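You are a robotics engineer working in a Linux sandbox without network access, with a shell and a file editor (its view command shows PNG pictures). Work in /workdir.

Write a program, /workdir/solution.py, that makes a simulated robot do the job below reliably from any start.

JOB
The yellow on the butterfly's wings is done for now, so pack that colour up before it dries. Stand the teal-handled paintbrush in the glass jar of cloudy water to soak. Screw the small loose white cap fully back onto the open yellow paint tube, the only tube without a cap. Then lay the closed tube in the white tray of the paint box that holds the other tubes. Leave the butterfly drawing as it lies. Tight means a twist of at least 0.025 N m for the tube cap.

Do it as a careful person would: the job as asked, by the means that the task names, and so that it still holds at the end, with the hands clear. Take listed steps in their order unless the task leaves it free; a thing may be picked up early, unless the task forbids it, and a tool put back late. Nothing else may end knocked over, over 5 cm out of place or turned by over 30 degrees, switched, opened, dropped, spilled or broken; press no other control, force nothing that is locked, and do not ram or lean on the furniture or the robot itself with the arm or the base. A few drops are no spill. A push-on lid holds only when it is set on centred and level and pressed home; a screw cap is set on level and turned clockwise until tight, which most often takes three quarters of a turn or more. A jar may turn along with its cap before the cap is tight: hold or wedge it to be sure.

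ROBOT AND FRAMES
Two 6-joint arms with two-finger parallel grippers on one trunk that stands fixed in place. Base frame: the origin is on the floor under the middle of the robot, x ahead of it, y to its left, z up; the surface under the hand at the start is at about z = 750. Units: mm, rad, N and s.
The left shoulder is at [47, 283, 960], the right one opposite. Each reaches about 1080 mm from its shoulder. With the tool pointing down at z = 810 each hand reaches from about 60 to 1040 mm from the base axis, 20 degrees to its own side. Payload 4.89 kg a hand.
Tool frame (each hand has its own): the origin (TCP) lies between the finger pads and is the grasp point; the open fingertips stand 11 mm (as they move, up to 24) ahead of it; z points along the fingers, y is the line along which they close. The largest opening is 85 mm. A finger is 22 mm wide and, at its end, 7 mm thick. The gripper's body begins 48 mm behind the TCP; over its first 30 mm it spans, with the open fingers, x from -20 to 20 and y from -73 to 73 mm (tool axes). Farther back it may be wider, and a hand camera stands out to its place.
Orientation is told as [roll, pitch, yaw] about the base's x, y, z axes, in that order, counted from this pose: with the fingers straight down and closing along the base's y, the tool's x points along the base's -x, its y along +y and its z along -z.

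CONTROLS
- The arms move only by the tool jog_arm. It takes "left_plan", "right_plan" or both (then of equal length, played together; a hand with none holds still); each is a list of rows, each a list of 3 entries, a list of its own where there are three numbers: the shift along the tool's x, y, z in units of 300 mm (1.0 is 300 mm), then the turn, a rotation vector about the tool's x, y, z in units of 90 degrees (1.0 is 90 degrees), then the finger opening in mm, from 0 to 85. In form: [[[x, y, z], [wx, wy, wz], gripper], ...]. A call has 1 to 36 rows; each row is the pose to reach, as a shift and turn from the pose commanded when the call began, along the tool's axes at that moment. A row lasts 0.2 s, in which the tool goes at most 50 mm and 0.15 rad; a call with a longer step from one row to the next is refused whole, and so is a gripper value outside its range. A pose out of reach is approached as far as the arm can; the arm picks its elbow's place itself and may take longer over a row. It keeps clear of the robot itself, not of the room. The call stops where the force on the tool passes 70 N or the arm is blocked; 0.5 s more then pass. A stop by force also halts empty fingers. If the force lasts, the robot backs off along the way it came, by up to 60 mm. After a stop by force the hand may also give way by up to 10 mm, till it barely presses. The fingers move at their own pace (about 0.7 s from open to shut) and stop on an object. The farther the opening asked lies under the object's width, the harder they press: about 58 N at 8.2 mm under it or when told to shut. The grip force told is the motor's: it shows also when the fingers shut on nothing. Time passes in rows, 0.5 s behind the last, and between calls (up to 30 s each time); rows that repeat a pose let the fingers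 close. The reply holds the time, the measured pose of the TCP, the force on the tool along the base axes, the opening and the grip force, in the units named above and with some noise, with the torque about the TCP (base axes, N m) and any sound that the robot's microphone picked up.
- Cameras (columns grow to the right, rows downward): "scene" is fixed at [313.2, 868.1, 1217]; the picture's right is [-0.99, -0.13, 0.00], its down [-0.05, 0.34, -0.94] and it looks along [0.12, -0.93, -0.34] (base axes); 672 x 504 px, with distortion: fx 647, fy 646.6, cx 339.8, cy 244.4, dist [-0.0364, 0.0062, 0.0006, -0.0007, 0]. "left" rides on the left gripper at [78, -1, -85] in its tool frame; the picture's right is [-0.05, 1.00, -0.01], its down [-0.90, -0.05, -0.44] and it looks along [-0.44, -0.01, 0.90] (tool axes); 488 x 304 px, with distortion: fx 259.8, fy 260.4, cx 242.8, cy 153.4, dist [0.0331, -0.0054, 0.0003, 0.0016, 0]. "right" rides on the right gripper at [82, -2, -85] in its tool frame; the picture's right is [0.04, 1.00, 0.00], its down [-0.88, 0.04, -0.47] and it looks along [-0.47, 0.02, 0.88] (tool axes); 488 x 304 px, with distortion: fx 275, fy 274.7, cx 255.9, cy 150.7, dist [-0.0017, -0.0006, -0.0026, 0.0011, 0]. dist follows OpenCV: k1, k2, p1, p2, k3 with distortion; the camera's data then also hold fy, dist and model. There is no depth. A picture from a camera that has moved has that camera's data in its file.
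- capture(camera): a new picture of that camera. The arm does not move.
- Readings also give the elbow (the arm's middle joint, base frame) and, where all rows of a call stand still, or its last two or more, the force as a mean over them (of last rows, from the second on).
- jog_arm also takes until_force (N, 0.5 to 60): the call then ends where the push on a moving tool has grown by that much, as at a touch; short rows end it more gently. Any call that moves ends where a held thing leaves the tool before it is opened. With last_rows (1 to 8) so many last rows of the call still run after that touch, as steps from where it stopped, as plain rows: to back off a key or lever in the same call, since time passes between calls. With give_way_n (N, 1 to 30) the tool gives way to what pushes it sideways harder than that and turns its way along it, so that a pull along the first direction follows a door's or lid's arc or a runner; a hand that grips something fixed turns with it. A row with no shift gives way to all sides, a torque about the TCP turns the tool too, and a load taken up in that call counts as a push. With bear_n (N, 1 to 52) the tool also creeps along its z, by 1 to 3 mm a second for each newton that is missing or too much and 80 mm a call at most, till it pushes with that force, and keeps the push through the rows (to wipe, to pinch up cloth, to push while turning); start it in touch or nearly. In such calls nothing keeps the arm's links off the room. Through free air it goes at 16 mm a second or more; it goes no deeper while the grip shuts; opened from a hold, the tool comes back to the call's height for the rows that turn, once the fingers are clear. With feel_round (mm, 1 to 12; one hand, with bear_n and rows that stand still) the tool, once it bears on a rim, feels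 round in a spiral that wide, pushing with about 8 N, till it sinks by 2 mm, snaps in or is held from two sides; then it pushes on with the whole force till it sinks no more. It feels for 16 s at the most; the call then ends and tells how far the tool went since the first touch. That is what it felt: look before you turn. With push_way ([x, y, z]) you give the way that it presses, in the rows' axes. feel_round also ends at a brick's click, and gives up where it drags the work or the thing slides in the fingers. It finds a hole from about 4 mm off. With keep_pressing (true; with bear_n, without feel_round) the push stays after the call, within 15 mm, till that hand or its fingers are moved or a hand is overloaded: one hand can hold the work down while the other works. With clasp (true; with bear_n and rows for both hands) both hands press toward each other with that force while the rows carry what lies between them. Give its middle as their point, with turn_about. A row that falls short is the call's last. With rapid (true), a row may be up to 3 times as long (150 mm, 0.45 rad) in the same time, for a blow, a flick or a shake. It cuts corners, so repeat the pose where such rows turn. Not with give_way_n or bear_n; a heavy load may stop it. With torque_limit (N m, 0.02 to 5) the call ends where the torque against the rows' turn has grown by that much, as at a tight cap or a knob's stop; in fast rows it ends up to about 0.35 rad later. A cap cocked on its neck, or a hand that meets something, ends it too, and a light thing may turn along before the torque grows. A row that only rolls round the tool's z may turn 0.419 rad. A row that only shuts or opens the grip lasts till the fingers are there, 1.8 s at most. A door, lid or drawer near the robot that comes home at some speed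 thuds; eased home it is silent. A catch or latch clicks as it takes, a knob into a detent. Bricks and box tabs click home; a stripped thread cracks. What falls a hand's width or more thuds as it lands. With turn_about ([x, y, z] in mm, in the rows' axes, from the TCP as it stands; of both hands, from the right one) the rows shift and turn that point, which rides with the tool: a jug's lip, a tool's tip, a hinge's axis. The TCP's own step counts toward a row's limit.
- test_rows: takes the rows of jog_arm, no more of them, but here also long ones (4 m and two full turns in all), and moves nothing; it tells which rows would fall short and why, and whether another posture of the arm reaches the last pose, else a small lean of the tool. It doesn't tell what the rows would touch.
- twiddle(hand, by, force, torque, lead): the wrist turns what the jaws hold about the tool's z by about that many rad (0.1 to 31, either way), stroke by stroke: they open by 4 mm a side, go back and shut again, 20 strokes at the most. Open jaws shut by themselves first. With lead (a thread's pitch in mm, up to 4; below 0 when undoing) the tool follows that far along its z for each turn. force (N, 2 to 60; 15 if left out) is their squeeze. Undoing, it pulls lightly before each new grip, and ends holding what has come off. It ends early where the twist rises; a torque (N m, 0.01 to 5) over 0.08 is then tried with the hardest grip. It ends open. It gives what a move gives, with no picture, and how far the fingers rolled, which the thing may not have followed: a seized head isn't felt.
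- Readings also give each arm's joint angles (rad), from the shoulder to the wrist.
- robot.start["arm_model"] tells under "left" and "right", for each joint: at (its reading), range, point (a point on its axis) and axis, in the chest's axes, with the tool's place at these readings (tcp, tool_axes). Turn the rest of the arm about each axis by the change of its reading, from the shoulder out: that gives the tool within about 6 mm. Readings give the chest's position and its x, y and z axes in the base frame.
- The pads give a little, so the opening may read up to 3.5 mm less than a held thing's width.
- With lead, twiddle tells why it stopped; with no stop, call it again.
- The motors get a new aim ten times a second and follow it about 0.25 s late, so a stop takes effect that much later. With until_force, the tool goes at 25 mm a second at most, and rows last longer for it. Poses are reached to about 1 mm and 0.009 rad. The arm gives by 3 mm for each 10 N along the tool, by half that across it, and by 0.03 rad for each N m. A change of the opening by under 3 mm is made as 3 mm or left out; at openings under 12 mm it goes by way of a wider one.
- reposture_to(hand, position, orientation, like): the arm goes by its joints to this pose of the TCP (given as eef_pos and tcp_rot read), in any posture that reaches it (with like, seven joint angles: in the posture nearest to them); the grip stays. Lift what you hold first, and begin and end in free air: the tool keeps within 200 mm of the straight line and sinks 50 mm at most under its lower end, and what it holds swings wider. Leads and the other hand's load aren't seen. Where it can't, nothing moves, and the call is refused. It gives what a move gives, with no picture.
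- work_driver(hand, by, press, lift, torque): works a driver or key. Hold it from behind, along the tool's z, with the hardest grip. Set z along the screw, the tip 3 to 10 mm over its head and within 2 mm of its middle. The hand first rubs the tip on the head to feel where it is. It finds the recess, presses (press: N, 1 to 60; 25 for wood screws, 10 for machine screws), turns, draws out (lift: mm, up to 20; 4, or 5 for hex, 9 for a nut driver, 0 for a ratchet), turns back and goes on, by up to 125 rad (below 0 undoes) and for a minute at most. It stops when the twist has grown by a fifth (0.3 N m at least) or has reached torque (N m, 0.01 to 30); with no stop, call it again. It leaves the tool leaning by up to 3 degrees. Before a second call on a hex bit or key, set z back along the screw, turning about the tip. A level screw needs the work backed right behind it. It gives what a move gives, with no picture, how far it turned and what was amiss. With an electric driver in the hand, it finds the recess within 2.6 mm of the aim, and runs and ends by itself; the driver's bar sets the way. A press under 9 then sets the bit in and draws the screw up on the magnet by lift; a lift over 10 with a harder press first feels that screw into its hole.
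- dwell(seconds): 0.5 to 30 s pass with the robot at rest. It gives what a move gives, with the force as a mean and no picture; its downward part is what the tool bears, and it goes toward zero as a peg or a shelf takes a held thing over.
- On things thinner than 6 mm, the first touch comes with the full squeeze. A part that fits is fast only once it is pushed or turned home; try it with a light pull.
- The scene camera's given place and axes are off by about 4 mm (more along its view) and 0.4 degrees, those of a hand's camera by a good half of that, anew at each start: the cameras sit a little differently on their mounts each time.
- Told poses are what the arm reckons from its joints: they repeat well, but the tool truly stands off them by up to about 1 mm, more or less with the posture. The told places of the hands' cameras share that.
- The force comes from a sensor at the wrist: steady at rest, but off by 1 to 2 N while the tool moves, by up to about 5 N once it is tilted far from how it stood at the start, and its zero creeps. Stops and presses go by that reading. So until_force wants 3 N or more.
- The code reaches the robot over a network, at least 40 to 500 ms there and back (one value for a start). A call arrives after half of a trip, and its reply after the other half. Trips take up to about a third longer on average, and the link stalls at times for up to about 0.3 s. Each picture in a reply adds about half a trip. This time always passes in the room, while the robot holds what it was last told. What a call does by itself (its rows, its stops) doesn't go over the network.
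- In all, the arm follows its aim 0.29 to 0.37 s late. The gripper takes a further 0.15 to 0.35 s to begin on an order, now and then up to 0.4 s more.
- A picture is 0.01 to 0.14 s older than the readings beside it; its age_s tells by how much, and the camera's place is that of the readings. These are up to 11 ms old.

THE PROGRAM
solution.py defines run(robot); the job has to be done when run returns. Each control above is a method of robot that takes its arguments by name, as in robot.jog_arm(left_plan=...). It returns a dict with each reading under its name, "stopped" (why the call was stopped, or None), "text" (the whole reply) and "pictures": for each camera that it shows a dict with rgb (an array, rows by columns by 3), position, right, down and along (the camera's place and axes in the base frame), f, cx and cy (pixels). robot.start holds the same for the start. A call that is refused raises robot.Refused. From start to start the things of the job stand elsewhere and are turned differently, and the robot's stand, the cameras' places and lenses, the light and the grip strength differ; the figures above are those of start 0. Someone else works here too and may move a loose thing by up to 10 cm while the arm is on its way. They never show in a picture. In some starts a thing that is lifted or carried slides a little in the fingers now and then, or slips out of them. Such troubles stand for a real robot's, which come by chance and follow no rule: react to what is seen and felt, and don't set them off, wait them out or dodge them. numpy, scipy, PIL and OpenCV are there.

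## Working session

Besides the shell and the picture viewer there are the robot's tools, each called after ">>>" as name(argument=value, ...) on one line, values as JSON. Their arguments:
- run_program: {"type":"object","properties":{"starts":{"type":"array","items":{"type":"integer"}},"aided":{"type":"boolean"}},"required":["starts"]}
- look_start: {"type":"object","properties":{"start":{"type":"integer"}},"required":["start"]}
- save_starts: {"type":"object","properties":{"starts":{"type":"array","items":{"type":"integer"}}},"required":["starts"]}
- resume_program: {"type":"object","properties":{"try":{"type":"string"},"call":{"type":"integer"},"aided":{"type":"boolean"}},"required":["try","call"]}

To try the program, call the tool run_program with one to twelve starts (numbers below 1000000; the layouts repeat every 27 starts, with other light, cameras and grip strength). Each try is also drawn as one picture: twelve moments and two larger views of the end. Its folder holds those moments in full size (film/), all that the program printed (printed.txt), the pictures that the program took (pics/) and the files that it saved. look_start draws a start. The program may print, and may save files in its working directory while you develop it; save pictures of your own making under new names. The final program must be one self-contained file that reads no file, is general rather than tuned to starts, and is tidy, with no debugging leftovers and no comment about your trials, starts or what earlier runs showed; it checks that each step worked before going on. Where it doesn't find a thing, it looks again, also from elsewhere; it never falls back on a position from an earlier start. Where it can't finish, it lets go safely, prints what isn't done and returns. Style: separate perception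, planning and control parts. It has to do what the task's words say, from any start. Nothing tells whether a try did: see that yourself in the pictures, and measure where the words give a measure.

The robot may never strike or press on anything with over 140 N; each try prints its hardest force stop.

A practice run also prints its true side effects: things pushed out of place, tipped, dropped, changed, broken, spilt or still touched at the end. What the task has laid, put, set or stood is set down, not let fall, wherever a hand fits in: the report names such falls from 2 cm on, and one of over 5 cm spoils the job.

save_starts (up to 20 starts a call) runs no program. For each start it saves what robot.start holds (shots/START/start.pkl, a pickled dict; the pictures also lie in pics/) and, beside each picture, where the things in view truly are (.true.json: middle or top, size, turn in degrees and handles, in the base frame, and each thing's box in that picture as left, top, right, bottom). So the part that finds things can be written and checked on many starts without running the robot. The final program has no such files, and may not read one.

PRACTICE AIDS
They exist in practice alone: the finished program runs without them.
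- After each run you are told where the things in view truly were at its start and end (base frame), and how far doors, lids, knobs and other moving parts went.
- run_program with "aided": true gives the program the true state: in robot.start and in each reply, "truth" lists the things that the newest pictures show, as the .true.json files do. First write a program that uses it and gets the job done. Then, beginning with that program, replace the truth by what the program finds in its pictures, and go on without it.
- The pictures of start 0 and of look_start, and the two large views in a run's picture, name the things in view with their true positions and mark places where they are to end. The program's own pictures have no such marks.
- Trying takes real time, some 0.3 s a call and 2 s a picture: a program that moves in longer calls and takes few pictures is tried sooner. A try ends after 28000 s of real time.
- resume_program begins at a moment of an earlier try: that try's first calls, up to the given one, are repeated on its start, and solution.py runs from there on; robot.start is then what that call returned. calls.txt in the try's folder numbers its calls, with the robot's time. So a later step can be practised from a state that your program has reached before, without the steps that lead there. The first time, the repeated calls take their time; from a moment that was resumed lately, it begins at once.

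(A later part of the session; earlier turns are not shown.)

>>> run_program(starts=[3011,3012,3013,3014,3015,3016,3017,3018,3019,3020,3021,3022])

```text
start 3011: the program ran to its end; ended at 467 s after 246 calls; force stops 0; side effects: none; picture: runs/046_start3011/film.png
truly, at the start (base frame, mm): teal paintbrush middle [487.0, 229.0, 751.0], turned -3.0 degrees; water jar middle [330.0, 427.0, 793.0], turned 2.0 degrees; lemon yellow paint tube middle [425.0, -19.0, 752.0], turned -94.0 degrees; moulded tube tray middle [812.0, -346.0, 754.0], turned -94.0 degrees; butterfly drawing middle [749.0, -110.0, 748.0], its own corners [[608.0, 6.0, 748.0], [593.0, -204.0, 748.0], [889.0, -225.0, 748.0], [905.0, -16.0, 748.0]], 100% lying open; colour test sheet middle [661.0, 296.0, 748.0], its own corners [[553.0, 366.0, 748.0], [559.0, 218.0, 748.0], [769.0, 227.0, 748.0], [763.0, 374.0, 748.0]], 100% lying open; stone paperweight middle [798.0, 463.0, 761.0], turned -64.0 degrees; eraser middle [553.0, 167.0, 753.0], turned -98.0 degrees; paint-stained palette middle [621.0, -342.0, 756.0], turned -114.0 degrees; ruler middle [683.0, 531.0, 749.0], turned 2.0 degrees; tube cap middle [741.0, -269.0, 757.0], turned 86.0 degrees; tube cap middle [739.0, -286.0, 757.0], turned 86.0 degrees; tube cap middle [737.0, -303.0, 757.0], turned 86.0 degrees; sketching pencil middle [682.0, 105.0, 751.0], turned -99.0 degrees; tube cap middle [737.0, -320.0, 757.0], turned 86.0 degrees; tube cap middle [735.0, -337.0, 757.0], turned 86.0 degrees
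truly, at the end (base frame, mm): teal paintbrush middle [323.0, 449.0, 835.0], turned 27.0 degrees; water jar middle [330.0, 427.0, 793.0], turned 2.0 degrees; lemon yellow paint tube middle [860.0, -278.0, 757.0], turned 86.0 degrees; moulded tube tray middle [812.0, -346.0, 754.0], turned -94.0 degrees; butterfly drawing middle [749.0, -110.0, 748.0], its own corners [[608.0, 6.0, 748.0], [593.0, -204.0, 748.0], [889.0, -225.0, 748.0], [905.0, -16.0, 748.0]], 100% lying open; paint-stained palette middle [621.0, -342.0, 756.0], turned -114.0 degrees; mixing dish middle [591.0, -512.0, 758.0], turned -66.0 degrees; colour test sheet middle [661.0, 296.0, 748.0], its own corners [[553.0, 366.0, 748.0], [559.0, 218.0, 748.0], [769.0, 227.0, 748.0], [763.0, 374.0, 748.0]], 100% lying open; eraser middle [553.0, 167.0, 753.0], turned -98.0 degrees; tube cap middle [731.0, -388.0, 757.0], turned 86.0 degrees; tube cap middle [731.0, -405.0, 757.0], turned 86.0 degrees; tube cap middle [733.0, -371.0, 757.0], turned 86.0 degrees; tube cap middle [735.0, -354.0, 757.0], turned 86.0 degrees; ruler middle [683.0, 531.0, 749.0], turned 2.0 degrees; tube cap middle [735.0, -337.0, 757.0], turned 86.0 degrees; tube cap middle [737.0, -320.0, 757.0], turned 86.0 degrees
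The cap is tight: it holds a twist of 0.109 N m.

start 3012: the program ran to its end; ended at 478 s after 259 calls; force stops 0; side effects: none; picture: runs/046_start3012/film.png
truly, at the start (base frame, mm): teal paintbrush middle [539.0, 249.0, 755.0], turned 0.0 degrees; water jar middle [377.0, 291.0, 797.0], turned -140.0 degrees; lemon yellow paint tube middle [490.0, -2.0, 756.0], turned -91.0 degrees; moulded tube tray middle [892.0, -310.0, 758.0], turned -91.0 degrees; butterfly drawing middle [818.0, -77.0, 752.0], its own corners [[672.0, 32.0, 752.0], [667.0, -178.0, 752.0], [964.0, -185.0, 752.0], [968.0, 25.0, 752.0]], 100% lying open; tube cap middle [495.0, -98.0, 757.0], turned -52.0 degrees; paint-stained palette middle [689.0, -327.0, 760.0], turned -79.0 degrees; eraser middle [613.0, 179.0, 757.0], turned -104.0 degrees; colour test sheet middle [710.0, 324.0, 752.0], its own corners [[598.0, 389.0, 752.0], [612.0, 241.0, 752.0], [821.0, 260.0, 752.0], [807.0, 408.0, 752.0]], 100% lying open; tube cap middle [818.0, -236.0, 760.0], turned 89.0 degrees
truly, at the end (base frame, mm): teal paintbrush middle [368.0, 312.0, 839.0], turned 13.0 degrees; water jar middle [377.0, 291.0, 797.0], turned -140.0 degrees; lemon yellow paint tube middle [938.0, -238.0, 760.0], turned 89.0 degrees; moulded tube tray middle [892.0, -310.0, 758.0], turned -91.0 degrees; butterfly drawing middle [818.0, -77.0, 752.0], its own corners [[672.0, 32.0, 752.0], [667.0, -178.0, 752.0], [964.0, -185.0, 752.0], [968.0, 25.0, 752.0]], 100% lying open; paint-stained palette middle [689.0, -327.0, 760.0], turned -79.0 degrees; eraser middle [613.0, 179.0, 757.0], turned -104.0 degrees; mixing dish middle [682.0, -513.0, 762.0], turned -36.0 degrees;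 colour test sheet middle [710.0, 324.0, 752.0], its own corners [[598.0, 389.0, 752.0], [612.0, 241.0, 752.0], [821.0, 260.0, 752.0], [807.0, 408.0, 752.0]], 100% lying open; ruler middle [697.0, 495.0, 753.0], turned 4.0 degrees
The cap is tight: it holds a twist of 0.100 N m.

start 3013: the program ran to its end; ended at 448 s after 241 calls; force stops 0; side effects: none; picture: runs/046_start3013/film.png
truly, at the start (base frame, mm): teal paintbrush middle [546.0, 199.0, 752.0], turned -6.0 degrees; water jar middle [377.0, 222.0, 794.0], turned 119.0 degrees; lemon yellow paint tube middle [461.0, -43.0, 753.0], turned -98.0 degrees; moulded tube tray middle [824.0, -397.0, 755.0], turned -98.0 degrees; butterfly drawing middle [778.0, -157.0, 749.0], its own corners [[645.0, -32.0, 749.0], [616.0, -240.0, 749.0], [910.0, -282.0, 749.0], [939.0, -74.0, 749.0]], 100% lying open; eraser middle [625.0, 142.0, 754.0], turned -120.0 degrees; tube cap middle [466.0, -153.0, 754.0], turned -45.0 degrees; colour test sheet middle [718.0, 254.0, 749.0], its own corners [[615.0, 331.0, 749.0], [611.0, 183.0, 749.0], [821.0, 177.0, 749.0], [825.0, 325.0, 749.0]], 100% lying open; paint-stained palette middle [627.0, -391.0, 757.0], turned -60.0 degrees; sketching pencil middle [726.0, 62.0, 752.0], turned -103.0 degrees
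truly, at the end (base frame, mm): teal paintbrush middle [367.0, 242.0, 836.0], turned 93.0 degrees; water jar middle [377.0, 222.0, 794.0], turned 119.0 degrees; lemon yellow paint tube middle [876.0, -331.0, 759.0], turned 82.0 degrees; moulded tube tray middle [824.0, -397.0, 755.0], turned -98.0 degrees; butterfly drawing middle [778.0, -157.0, 749.0], its own corners [[645.0, -32.0, 749.0], [616.0, -240.0, 749.0], [910.0, -282.0, 749.0], [939.0, -74.0, 749.0]], 100% lying open; paint-stained palette middle [627.0, -391.0, 757.0], turned -60.0 degrees; mixing dish middle [670.0, -560.0, 759.0], turned -113.0 degrees; tube cap middle [741.0, -433.0, 758.0], turned 82.0 degrees; tube cap middle [743.0, -417.0, 758.0], turned 82.0 degrees; tube cap middle [747.0, -400.0, 758.0], turned 82.0 degrees; tube cap middle [739.0, -451.0, 758.0], turned 82.0 degrees; tube cap middle [748.0, -383.0, 758.0], turned 82.0 degrees; eraser middle [625.0, 142.0, 754.0], turned -120.0 degrees; tube cap middle [751.0, -366.0, 758.0], turned 82.0 degrees; tube cap middle [753.0, -349.0, 758.0], turned 82.0 degrees; colour test sheet middle [718.0, 254.0, 749.0], its own corners [[615.0, 331.0, 749.0], [611.0, 183.0, 749.0], [821.0, 177.0, 749.0], [825.0, 325.0, 749.0]], 100% lying open
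The cap is tight: it holds a twist of 0.093 N m.

start 3014: the program ran to its end; ended at 459 s after 227 calls; force stops 0; side effects: none; picture: runs/046_start3014/film.png
truly, at the start (base frame, mm): teal paintbrush middle [553.0, 207.0, 753.0], turned -2.0 degrees; water jar middle [472.0, 471.0, 796.0], turned 70.0 degrees; lemon yellow paint tube middle [492.0, -37.0, 754.0], turned -91.0 degrees; moulded tube tray middle [880.0, -367.0, 757.0], turned -94.0 degrees; butterfly drawing middle [816.0, -130.0, 750.0], its own corners [[675.0, -16.0, 751.0], [661.0, -225.0, 751.0], [957.0, -245.0, 751.0], [971.0, -36.0, 751.0]], 100% lying open; eraser middle [632.0, 137.0, 755.0], turned -110.0 degrees; tube cap middle [506.0, -135.0, 756.0], turned -75.0 degrees; colour test sheet middle [726.0, 275.0, 750.0], its own corners [[618.0, 344.0, 751.0], [625.0, 196.0, 751.0], [835.0, 206.0, 751.0], [828.0, 354.0, 751.0]], 100% lying open; paint-stained palette middle [681.0, -362.0, 758.0], turned -57.0 degrees; ruler middle [764.0, 461.0, 751.0], turned 17.0 degrees; tube cap middle [810.0, -290.0, 759.0], turned 86.0 degrees; tube cap middle [807.0, -307.0, 759.0], turned 86.0 degrees; tube cap middle [806.0, -324.0, 759.0], turned 86.0 degrees
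truly, at the end (base frame, mm): teal paintbrush middle [470.0, 493.0, 837.0], turned 1.0 degrees; water jar middle [472.0, 471.0, 796.0], turned 70.0 degrees; lemon yellow paint tube middle [928.0, -297.0, 759.0], turned 86.0 degrees; moulded tube tray middle [880.0, -367.0, 757.0], turned -94.0 degrees; butterfly drawing middle [816.0, -130.0, 750.0], its own corners [[675.0, -16.0, 751.0], [661.0, -225.0, 751.0], [957.0, -245.0, 751.0], [971.0, -36.0, 751.0]], 100% lying open; paint-stained palette middle [681.0, -362.0, 758.0], turned -57.0 degrees; colour test sheet middle [726.0, 275.0, 750.0], its own corners [[618.0, 344.0, 751.0], [625.0, 196.0, 751.0], [835.0, 206.0, 751.0], [828.0, 354.0, 751.0]], 100% lying open; eraser middle [632.0, 137.0, 755.0], turned -110.0 degrees; mixing dish middle [732.0, -544.0, 760.0], turned -69.0 degrees; ruler middle [764.0, 461.0, 751.0], turned 17.0 degrees
The cap is tight: it holds a twist of 0.073 N m.

start 3015: the program ran to its end; ended at 447 s after 240 calls; force stops 0; side effects: none; picture: runs/046_start3015/film.png
truly, at the start (base frame, mm): teal paintbrush middle [490.0, 296.0, 751.0], turned 6.0 degrees; water jar middle [328.0, 109.0, 793.0], turned -166.0 degrees; lemon yellow paint tube middle [468.0, 41.0, 752.0], turned -85.0 degrees; moulded tube tray middle [900.0, -223.0, 755.0], turned -85.0 degrees; butterfly drawing middle [801.0, 1.0, 748.0], its own corners [[645.0, 94.0, 749.0], [662.0, -116.0, 749.0], [958.0, -91.0, 749.0], [941.0, 118.0, 749.0]], 100% lying open; paint-stained palette middle [706.0, -250.0, 756.0], turned -55.0 degrees; tube cap middle [826.0, -260.0, 757.0], turned 95.0 degrees; tube cap middle [825.0, -242.0, 757.0], turned 95.0 degrees; tube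 cap middle [823.0, -225.0, 757.0], turned 95.0 degrees; eraser middle [565.0, 251.0, 753.0], turned -92.0 degrees; tube cap middle [827.0, -277.0, 757.0], turned 95.0 degrees; tube cap middle [822.0, -208.0, 757.0], turned 95.0 degrees; tube cap middle [829.0, -294.0, 757.0], turned 95.0 degrees; mixing dish middle [770.0, -413.0, 758.0], turned -125.0 degrees; tube cap middle [820.0, -191.0, 757.0], turned 95.0 degrees; tube cap middle [819.0, -174.0, 757.0], turned 95.0 degrees
truly, at the end (base frame, mm): teal paintbrush middle [318.0, 129.0, 835.0], turned 21.0 degrees; water jar middle [328.0, 109.0, 793.0], turned -166.0 degrees; lemon yellow paint tube middle [936.0, -148.0, 757.0], turned 94.0 degrees; moulded tube tray middle [900.0, -223.0, 754.0], turned -85.0 degrees; butterfly drawing middle [801.0, 1.0, 748.0], its own corners [[645.0, 94.0, 749.0], [662.0, -116.0, 749.0], [958.0, -91.0, 749.0], [941.0, 118.0, 749.0]], 100% lying open; eraser middle [565.0, 251.0, 753.0], turned -92.0 degrees; colour test sheet middle [652.0, 389.0, 748.0], its own corners [[534.0, 441.0, 749.0], [563.0, 296.0, 749.0], [769.0, 337.0, 749.0], [740.0, 482.0, 749.0]], 100% lying open; paint-stained palette middle [706.0, -250.0, 756.0], turned -55.0 degrees; ruler middle [640.0, 617.0, 749.0], turned 9.0 degrees; sketching pencil middle [702.0, 203.0, 751.0], turned -90.0 degrees; mixing dish middle [770.0, -413.0, 758.0], turned -125.0 degrees; cotton rag middle [714.0, -573.0, 753.0], its own corners [[628.0, -538.0, 748.0], [638.0, -642.0, 768.0], [777.0, -571.0, 762.0], [787.0, -498.0, 749.0]], 53% lying open
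The cap is tight: it holds a twist of 0.146 N m.

start 3016: the program ran to its end; ended at 565 s after 309 calls; force stops 0; side effects: none; picture: runs/046_start3016/film.png
truly, at the start (base frame, mm): teal paintbrush middle [522.0, 208.0, 756.0], turned -2.0 degrees; water jar middle [406.0, 249.0, 799.0], turned -89.0 degrees; lemon yellow paint tube middle [464.0, -41.0, 757.0], turned -94.0 degrees; moulded tube tray middle [856.0, -363.0, 760.0], turned -93.0 degrees; butterfly drawing middle [789.0, -127.0, 753.0], its own corners [[647.0, -14.0, 754.0], [635.0, -224.0, 754.0], [931.0, -240.0, 754.0], [943.0, -31.0, 754.0]], 100% lying open; paint-stained palette middle [667.0, -359.0, 761.0], turned -84.0 degrees; eraser middle [579.0, 161.0, 758.0], turned -88.0 degrees; tube cap middle [485.0, -135.0, 759.0], turned -39.0 degrees; tube cap middle [782.0, -304.0, 762.0], turned 87.0 degrees; tube cap middle [781.0, -321.0, 762.0], turned 87.0 degrees; tube cap middle [784.0, -287.0, 762.0], turned 87.0 degrees; tube cap middle [780.0, -338.0, 762.0], turned 87.0 degrees; tube cap middle [779.0, -355.0, 762.0], turned 87.0 degrees; tube cap middle [779.0, -372.0, 762.0], turned 87.0 degrees; tube cap middle [777.0, -389.0, 762.0], turned 87.0 degrees; colour test sheet middle [695.0, 277.0, 753.0], its own corners [[586.0, 345.0, 754.0], [594.0, 198.0, 754.0], [804.0, 209.0, 754.0], [796.0, 357.0, 754.0]], 100% lying open
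truly, at the end (base frame, mm): teal paintbrush middle [398.0, 271.0, 841.0], turned 15.0 degrees; water jar middle [406.0, 249.0, 799.0], turned -89.0 degrees; lemon yellow paint tube middle [904.0, -294.0, 762.0], turned 86.0 degrees; moulded tube tray middle [856.0, -363.0, 760.0], turned -93.0 degrees; butterfly drawing middle [789.0, -127.0, 753.0], its own corners [[647.0, -14.0, 754.0], [635.0, -224.0, 754.0], [931.0, -240.0, 754.0], [943.0, -31.0, 754.0]], 100% lying open; paint-stained palette middle [667.0, -359.0, 761.0], turned -84.0 degrees; eraser middle [579.0, 161.0, 758.0], turned -88.0 degrees; colour test sheet middle [695.0, 277.0, 753.0], its own corners [[586.0, 345.0, 754.0], [594.0, 198.0, 754.0], [804.0, 209.0, 754.0], [796.0, 357.0, 754.0]], 100% lying open; ruler middle [696.0, 491.0, 754.0], turned 0.0 degrees; mixing dish middle [695.0, -548.0, 763.0], turned -73.0 degrees; tube cap middle [776.0, -406.0, 762.0], turned 87.0 degrees; tube cap middle [777.0, -389.0, 762.0], turned 87.0 degrees; tube cap middle [776.0, -423.0, 762.0], turned 87.0 degrees; tube cap middle [779.0, -372.0, 762.0], turned 87.0 degrees; tube cap middle [779.0, -355.0, 762.0], turned 87.0 degrees; tube cap middle [780.0, -338.0, 762.0], turned 87.0 degrees
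The cap is tight: it holds a twist of 0.074 N m.

start 3017: the program ran to its end; ended at 503 s after 253 calls; force stops 0; side effects: none; picture: runs/046_start3017/film.png
truly, at the start (base frame, mm): teal paintbrush middle [541.0, 216.0, 758.0], turned 179.0 degrees; water jar middle [366.0, 376.0, 800.0], turned -59.0 degrees; lemon yellow paint tube middle [467.0, -28.0, 759.0], turned -92.0 degrees; moulded tube tray middle [849.0, -364.0, 761.0], turned -95.0 degrees; butterfly drawing middle [789.0, -127.0, 755.0], its own corners [[651.0, -9.0, 755.0], [632.0, -218.0, 755.0], [928.0, -244.0, 755.0], [947.0, -35.0, 755.0]], 100% lying open; tube cap middle [472.0, -122.0, 760.0], turned -73.0 degrees; eraser middle [577.0, 149.0, 760.0], turned -61.0 degrees; paint-stained palette middle [647.0, -368.0, 763.0], turned -87.0 degrees; colour test sheet middle [708.0, 281.0, 755.0], its own corners [[601.0, 352.0, 755.0], [605.0, 204.0, 755.0], [815.0, 209.0, 755.0], [811.0, 357.0, 755.0]], 100% lying open
truly, at the end (base frame, mm): teal paintbrush middle [357.0, 397.0, 843.0], turned 128.0 degrees; water jar middle [366.0, 376.0, 800.0], turned -59.0 degrees; lemon yellow paint tube middle [896.0, -296.0, 764.0], turned 85.0 degrees; moulded tube tray middle [849.0, -364.0, 761.0], turned -95.0 degrees; butterfly drawing middle [789.0, -127.0, 755.0], its own corners [[651.0, -9.0, 755.0], [632.0, -218.0, 755.0], [928.0, -244.0, 755.0], [947.0, -35.0, 755.0]], 100% lying open; paint-stained palette middle [647.0, -368.0, 763.0], turned -87.0 degrees; mixing dish middle [629.0, -547.0, 765.0], turned -111.0 degrees; eraser middle [577.0, 149.0, 760.0], turned -61.0 degrees; colour test sheet middle [708.0, 281.0, 755.0], its own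 corners [[601.0, 352.0, 755.0], [605.0, 204.0, 755.0], [815.0, 209.0, 755.0], [811.0, 357.0, 755.0]], 100% lying open; tube cap middle [767.0, -405.0, 764.0], turned 85.0 degrees; tube cap middle [769.0, -388.0, 764.0], turned 85.0 degrees; tube cap middle [767.0, -422.0, 764.0], turned 85.0 degrees; tube cap middle [771.0, -371.0, 764.0], turned 85.0 degrees; tube cap middle [772.0, -354.0, 764.0], turned 85.0 degrees; tube cap middle [774.0, -337.0, 764.0], turned 85.0 degrees; tube cap middle [775.0, -320.0, 764.0], turned 85.0 degrees
The cap is tight: it holds a twist of 0.082 N m.

start 3018: the program ran to its end; ended at 442 s after 232 calls; force stops 0; side effects: none; picture: runs/046_start3018/film.png
truly, at the start (base frame, mm): teal paintbrush middle [581.0, 255.0, 748.0], turned -179.0 degrees; water jar middle [480.0, 367.0, 791.0], turned -126.0 degrees; lemon yellow paint tube middle [512.0, 6.0, 750.0], turned -94.0 degrees; moulded tube tray middle [904.0, -316.0, 752.0], turned -93.0 degrees; butterfly drawing middle [838.0, -80.0, 745.0], its own corners [[696.0, 33.0, 746.0], [684.0, -176.0, 746.0], [980.0, -193.0, 746.0], [992.0, 16.0, 746.0]], 100% lying open; tube cap middle [518.0, -81.0, 751.0], turned -91.0 degrees; paint-stained palette middle [702.0, -318.0, 754.0], turned -94.0 degrees
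truly, at the end (base frame, mm): teal paintbrush middle [481.0, 390.0, 833.0], turned 154.0 degrees; water jar middle [480.0, 367.0, 791.0], turned -126.0 degrees; lemon yellow paint tube middle [948.0, -247.0, 756.0], turned 92.0 degrees; moulded tube tray middle [904.0, -316.0, 752.0], turned -93.0 degrees; butterfly drawing middle [838.0, -80.0, 745.0], its own corners [[696.0, 33.0, 746.0], [684.0, -176.0, 746.0], [980.0, -193.0, 746.0], [992.0, 16.0, 746.0]], 100% lying open; mixing dish middle [667.0, -485.0, 756.0], turned -61.0 degrees; paint-stained palette middle [702.0, -318.0, 754.0], turned -94.0 degrees; colour test sheet middle [744.0, 325.0, 745.0], its own corners [[635.0, 393.0, 746.0], [643.0, 245.0, 746.0], [853.0, 256.0, 746.0], [845.0, 404.0, 746.0]], 100% lying open; eraser middle [705.0, 199.0, 751.0], turned -89.0 degrees
The cap is tight: it holds a twist of 0.114 N m.

start 3019: the program ran to its end; ended at 456 s after 236 calls; force stops 0; side effects: none; picture: runs/046_start3019/film.png
truly, at the start (base frame, mm): teal paintbrush middle [513.0, 245.0, 749.0], turned 177.0 degrees; water jar middle [355.0, 263.0, 792.0], turned 9.0 degrees; lemon yellow paint tube middle [431.0, 4.0, 751.0], turned -93.0 degrees; moulded tube tray middle [804.0, -342.0, 753.0], turned -96.0 degrees; butterfly drawing middle [751.0, -103.0, 746.0], its own corners [[615.0, 18.0, 747.0], [591.0, -191.0, 747.0], [887.0, -224.0, 747.0], [910.0, -16.0, 747.0]], 100% lying open; tube cap middle [423.0, -95.0, 752.0], turned -97.0 degrees; colour test sheet middle [679.0, 306.0, 746.0], its own corners [[574.0, 380.0, 747.0], [574.0, 232.0, 747.0], [784.0, 232.0, 747.0], [784.0, 380.0, 747.0]], 100% lying open; eraser middle [554.0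, 176.0, 752.0], turned -112.0 degrees; paint-stained palette middle [606.0, -340.0, 755.0], turned -144.0 degrees; tube cap middle [737.0, -262.0, 755.0], turned 83.0 degrees; tube cap middle [734.0, -279.0, 755.0], turned 84.0 degrees; tube cap middle [732.0, -296.0, 755.0], turned 84.0 degrees
truly, at the end (base frame, mm): teal paintbrush middle [347.0, 284.0, 834.0], turned 178.0 degrees; water jar middle [355.0, 263.0, 792.0], turned 9.0 degrees; lemon yellow paint tube middle [856.0, -275.0, 755.0], turned 84.0 degrees; moulded tube tray middle [804.0, -342.0, 753.0], turned -96.0 degrees; butterfly drawing middle [751.0, -103.0, 746.0], its own corners [[615.0, 18.0, 747.0], [591.0, -191.0, 747.0], [887.0, -224.0, 747.0], [910.0, -16.0, 747.0]], 100% lying open; paint-stained palette middle [606.0, -340.0, 755.0], turned -144.0 degrees; eraser middle [554.0, 176.0, 752.0], turned -112.0 degrees; colour test sheet middle [679.0, 306.0, 746.0], its own corners [[574.0, 380.0, 747.0], [574.0, 232.0, 747.0], [784.0, 232.0, 747.0], [784.0, 380.0, 747.0]], 100% lying open; mixing dish middle [676.0, -503.0, 757.0], turned -71.0 degrees; tube cap middle [721.0, -398.0, 755.0], turned 84.0 degrees; tube cap middle [722.0, -381.0, 755.0], turned 84.0 degrees; tube cap middle [724.0, -364.0, 755.0], turned 84.0 degrees; tube cap middle [727.0, -347.0, 755.0], turned 83.0 degrees; tube cap middle [728.0, -330.0, 755.0], turned 84.0 degrees; tube cap middle [730.0, -313.0, 755.0], turned 83.0 degrees; cotton rag middle [553.0, -650.0, 751.0], its own corners [[476.0, -599.0, 747.0], [466.0, -702.0, 767.0], [616.0, -661.0, 760.0], [640.0, -590.0, 747.0]], 53% lying open
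The cap is tight: it holds a twist of 0.064 N m.

start 3020: the program ran to its end; ended at 551 s after 254 calls; force stops 0; side effects: none; picture: runs/046_start3020/film.png
truly, at the start (base frame, mm): teal paintbrush middle [539.0, 203.0, 761.0], turned 179.0 degrees; water jar middle [342.0, 386.0, 804.0], turned 106.0 degrees; lemon yellow paint tube middle [465.0, -43.0, 762.0], turned -96.0 degrees; moulded tube tray middle [844.0, -379.0, 765.0], turned -95.0 degrees; butterfly drawing middle [786.0, -141.0, 758.0], its own corners [[648.0, -23.0, 759.0], [628.0, -232.0, 759.0], [924.0, -260.0, 759.0], [944.0, -51.0, 759.0]], 100% lying open; colour test sheet middle [707.0, 267.0, 758.0], its own corners [[601.0, 339.0, 759.0], [604.0, 191.0, 759.0], [813.0, 195.0, 759.0], [811.0, 343.0, 759.0]], 100% lying open; tube cap middle [479.0, -139.0, 764.0], turned -70.0 degrees; eraser middle [616.0, 155.0, 763.0], turned -86.0 degrees; ruler middle [712.0, 452.0, 759.0], turned -1.0 degrees; paint-stained palette middle [653.0, -369.0, 767.0], turned -81.0 degrees
truly, at the end (base frame, mm): teal paintbrush middle [336.0, 408.0, 846.0], turned 137.0 degrees; water jar middle [342.0, 386.0, 804.0], turned 106.0 degrees; lemon yellow paint tube middle [893.0, -311.0, 768.0], turned 84.0 degrees; moulded tube tray middle [844.0, -379.0, 765.0], turned -95.0 degrees; butterfly drawing middle [786.0, -141.0, 758.0], its own corners [[648.0, -23.0, 759.0], [628.0, -232.0, 759.0], [924.0, -260.0, 759.0], [944.0, -51.0, 759.0]], 100% lying open; paint-stained palette middle [653.0, -369.0, 767.0], turned -81.0 degrees; mixing dish middle [627.0, -560.0, 769.0], turned -124.0 degrees; ruler middle [712.0, 452.0, 759.0], turned -1.0 degrees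; eraser middle [616.0, 155.0, 763.0], turned -86.0 degrees; colour test sheet middle [707.0, 267.0, 758.0], its own corners [[601.0, 339.0, 759.0], [604.0, 191.0, 759.0], [813.0, 195.0, 759.0], [811.0, 343.0, 759.0]], 100% lying open; tube cap middle [763.0, -419.0, 767.0], turned 85.0 degrees; tube cap middle [764.0, -402.0, 767.0], turned 85.0 degrees; tube cap middle [762.0, -436.0, 767.0], turned 85.0 degrees; tube cap middle [767.0, -385.0, 767.0], turned 85.0 degrees; tube cap middle [767.0, -368.0, 767.0], turned 85.0 degrees; tube cap middle [770.0, -351.0, 767.0], turned 85.0 degrees
The cap is tight: it holds a twist of 0.072 N m.

start 3021: the program ran to its end; ended at 535 s after 246 calls; force stops 0; side effects: none; picture: runs/046_start3021/film.png
truly, at the start (base frame, mm): teal paintbrush middle [502.0, 254.0, 754.0], turned 5.0 degrees; water jar middle [383.0, 331.0, 796.0], turned 6.0 degrees; lemon yellow paint tube middle [475.0, -1.0, 755.0], turned -87.0 degrees; moulded tube tray middle [905.0, -270.0, 758.0], turned -86.0 degrees; butterfly drawing middle [809.0, -45.0, 751.0], its own corners [[654.0, 50.0, 752.0], [669.0, -160.0, 752.0], [965.0, -139.0, 752.0], [950.0, 70.0, 752.0]], 100% lying open; tube cap middle [490.0, -107.0, 757.0], turned -140.0 degrees; colour test sheet middle [665.0, 345.0, 751.0], its own corners [[548.0, 399.0, 752.0], [575.0, 253.0, 752.0], [782.0, 291.0, 752.0], [755.0, 437.0, 752.0]], 100% lying open; eraser middle [593.0, 194.0, 756.0], turned -4.0 degrees; sketching pencil middle [713.0, 159.0, 754.0], turned -91.0 degrees; paint-stained palette middle [712.0, -291.0, 759.0], turned -36.0 degrees; ruler middle [655.0, 533.0, 752.0], turned 12.0 degrees; tube cap middle [824.0,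 -220.0, 760.0], turned 94.0 degrees; tube cap middle [825.0, -203.0, 760.0], turned 94.0 degrees; tube cap middle [825.0, -237.0, 760.0], turned 94.0 degrees; tube cap middle [827.0, -254.0, 760.0], turned 94.0 degrees; tube cap middle [828.0, -272.0, 760.0], turned 94.0 degrees
truly, at the end (base frame, mm): teal paintbrush middle [375.0, 353.0, 838.0], turned 6.0 degrees; water jar middle [383.0, 331.0, 796.0], turned 6.0 degrees; lemon yellow paint tube middle [943.0, -195.0, 760.0], turned 94.0 degrees; moulded tube tray middle [905.0, -270.0, 758.0], turned -86.0 degrees; butterfly drawing middle [809.0, -45.0, 751.0], its own corners [[654.0, 50.0, 752.0], [669.0, -160.0, 752.0], [965.0, -139.0, 752.0], [950.0, 70.0, 752.0]], 100% lying open; colour test sheet middle [665.0, 345.0, 751.0], its own corners [[548.0, 399.0, 752.0], [575.0, 253.0, 752.0], [782.0, 291.0, 752.0], [755.0, 437.0, 752.0]], 100% lying open; eraser middle [593.0, 194.0, 756.0], turned -4.0 degrees; ruler middle [655.0, 533.0, 752.0], turned 12.0 degrees; paint-stained palette middle [712.0, -291.0, 759.0], turned -36.0 degrees
The cap is tight: it holds a twist of 0.077 N m.

start 3022: the program ran to its end; ended at 499 s after 258 calls; force stops 0; side effects: none; picture: runs/046_start3022/film.png
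truly, at the start (base frame, mm): teal paintbrush middle [553.0, 187.0, 759.0], turned -3.0 degrees; water jar middle [371.0, 93.0, 802.0], turned 163.0 degrees; lemon yellow paint tube middle [491.0, -60.0, 761.0], turned -93.0 degrees; moulded tube tray middle [878.0, -388.0, 763.0], turned -94.0 degrees; butterfly drawing middle [815.0, -152.0, 756.0], its own corners [[674.0, -36.0, 757.0], [659.0, -246.0, 757.0], [955.0, -267.0, 757.0], [971.0, -58.0, 757.0]], 100% lying open; eraser middle [620.0, 140.0, 761.0], turned -63.0 degrees; paint-stained palette middle [685.0, -384.0, 765.0], turned -104.0 degrees; tube cap middle [485.0, -164.0, 762.0], turned -98.0 degrees; colour test sheet middle [727.0, 254.0, 756.0], its own corners [[619.0, 324.0, 757.0], [625.0, 176.0, 757.0], [835.0, 185.0, 757.0], [829.0, 332.0, 757.0]], 100% lying open; tube cap middle [807.0, -311.0, 765.0], turned 86.0 degrees; tube cap middle [805.0, -328.0, 765.0], turned 86.0 degrees; tube cap middle [803.0, -345.0, 765.0], turned 86.0 degrees; sketching pencil middle [748.0, 63.0, 760.0], turned -99.0 degrees; tube cap middle [803.0, -362.0, 765.0], turned 86.0 degrees; tube cap middle [801.0, -379.0, 765.0], turned 86.0 degrees; tube cap middle [801.0, -396.0, 765.0], turned 86.0 degrees
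truly, at the end (base frame, mm): teal paintbrush middle [354.0, 108.0, 844.0], turned 28.0 degrees; water jar middle [371.0, 93.0, 802.0], turned 163.0 degrees; lemon yellow paint tube middle [925.0, -317.0, 767.0], turned 92.0 degrees; moulded tube tray middle [878.0, -388.0, 763.0], turned -94.0 degrees; butterfly drawing middle [815.0, -152.0, 756.0], its own corners [[674.0, -36.0, 757.0], [659.0, -246.0, 757.0], [955.0, -267.0, 757.0], [971.0, -58.0, 757.0]], 100% lying open; paint-stained palette middle [685.0, -384.0, 765.0], turned -104.0 degrees; mixing dish middle [660.0, -563.0, 767.0], turned -42.0 degrees; eraser middle [620.0, 140.0, 761.0], turned -63.0 degrees; colour test sheet middle [727.0, 254.0, 756.0], its own corners [[619.0, 324.0, 757.0], [625.0, 176.0, 757.0], [835.0, 185.0, 757.0], [829.0, 332.0, 757.0]], 100% lying open
The cap is tight: it holds a twist of 0.089 N m.
```

```bash
cd /workdir; cat /tmp/chk.py; echo ------; cat /tmp/chk2.py
```

```text
import json, glob, numpy as np, cv2
ends={17:(928,-298,760),18:(938,-147,757),19:(902,-293,763),20:(898,-295,764),21:(949,-246,756),22:(855,-275,756),23:(893,-311,767),24:(942,-195,760),25:(927,-319,766),26:(955,-224,766)}
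def proj(c,p):
    l=np.array([c['right'],c['down'],c['along']])@(np.array(p)-c['position'])
    return l[0]/l[2]*c['f']+c['cx'], l[1]/l[2]*c['fy']+c['cy']
tiles=[]
for s,p in ends.items():
    fs=sorted(glob.glob(f'runs/036_start{s}/pics/*_right.png'))
    f=fs[-1]; c=json.load(open(f[:-3]+'json')); im=cv2.imread(f)
    u,v=proj(c,p)
    a=cv2.resize(cv2.getRectSubPix(im,(64,84),(u-10,v+4)),None,fx=4,fy=4,interpolation=cv2.INTER_CUBIC)
    f=fs[-3]; im=cv2.imread(f)
    b=cv2.resize(cv2.getRectSubPix(im,(128,168),(244,170)),None,fx=2,fy=2,interpolation=cv2.INTER_CUBIC)
    t=np.vstack([a,b]); cv2.putText(t,str(s),(4,22),0,0.8,(0,0,255),2); tiles.append(t)
cv2.imwrite('/tmp/a.png',np.vstack([np.hstack(tiles[:5]),np.hstack(tiles[5:])]))
------
import json, glob, numpy as np, cv2
jars={17:(472,471,796),18:(328,109,793),19:(406,249,799),20:(368,372,800),21:(479,367,791),22:(355,263,792),23:(342,386,804),24:(383,331,796),25:(371,93,802),26:(421,198,803)}
def proj(c,p):
    l=np.array([c['right'],c['down'],c['along']])@(np.array(p)-c['position'])
    return l[0]/l[2]*c['f']+c['cx'], l[1]/l[2]*c['fy']+c['cy']
tiles=[]
for s,p in jars.items():
    al=sorted(glob.glob(f'runs/036_start{s}/pics/*.png'))
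    i=max(k for k,f in enumerate(al) if 'scene' in f)
    f=al[i+1]; c=json.load(open(f[:-3]+'json')); im=cv2.imread(f)
    u,v=proj(c,p)
    t=cv2.resize(cv2.getRectSubPix(im,(128,128),(u+20,v)),None,fx=2,fy=2,interpolation=cv2.INTER_CUBIC)
    cv2.putText(t,str(s),(4,22),0,0.8,(0,0,255),2); tiles.append(t)
cv2.imwrite('/tmp/b.png',np.vstack([np.hstack(tiles[:5]),np.hstack(tiles[5:])]))
```

```bash
cd /workdir && python - <<'EOF'
import re
s=open('/tmp/chk.py').read()
s=re.sub(r'ends=\{.*\}','ends={3011:(860,-278,757),3012:(938,-238,760),3013:(876,-331,759),3014:(928,-297,759),3015:(936,-148,757),3016:(904,-294,762),3017:(896,-296,764),3018:(948,-247,756),3019:(856,-275,755),3020:(893,-311,768),3021:(943,-195,760),3022:(925,-317,767)}',s)
s=s.replace('036_','046_').replace('[:5]','[:6]').replace('[5:]','[6:]'); open('/tmp/chk.py','w').write(s)
s=open('/tmp/chk2.py').read()
s=re.sub(r'jars=\{.*\}','jars={3011:(330,427,793),3012:(377,291,797),3013:(377,222,794),3014:(472,471,796),3015:(328,109,793),3016:(406,249,799),3017:(366,376,800),3018:(480,367,791),3019:(355,263,792),3020:(342,386,804),3021:(383,331,796),3022:(371,93,802)}',s)
s=s.replace('036_','046_').replace('[:5]','[:6]').replace('[5:]','[6:]'); open('/tmp/chk2.py','w').write(s)
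EOF
python /tmp/chk.py && python /tmp/chk2.py; cmp solution.py runs/046_start3022/solution.py && echo same; grep -n "#" solution.py | grep -v "# ====\|# ----" | cut -c1-160; grep -n "^import\|^from\|print(" solution.py
```

```text
same
17:# Geometry
67:# Perception
346:# The lip, the thread and the shoulder as (radius, height).
395:# Cross-sections as (place along the axis, half width, half thickness).
726:# Planning
806:# Fingers, wrist and camera in the tool frame.
911:# Control
1085:# Tight is 0.025 N m. The hand aims well above that, and settles for less only where the pads slip first.
1470:# The job
1749:    # The arms work low over the table only if they know where the jar stands.
6:from contextlib import suppress
7:from copy import copy
8:from dataclasses import dataclass, replace
9:from itertools import product
11:import cv2
12:import numpy as np
13:from scipy.optimize import least_squares, minimize
14:from scipy.spatial.transform import Rotation
1654:    print(f"The cap is tight: it holds a twist of {twist:.3f} N m.")
1740:            print(f"Setback: {setback}.")
1748:        print("Not done: the brush does not stand in the jar.")
1751:        print("Not done: the tube is not closed, and not in its tray.")
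1753:        print("Not done: the tube is closed, but not in its tray.")
```

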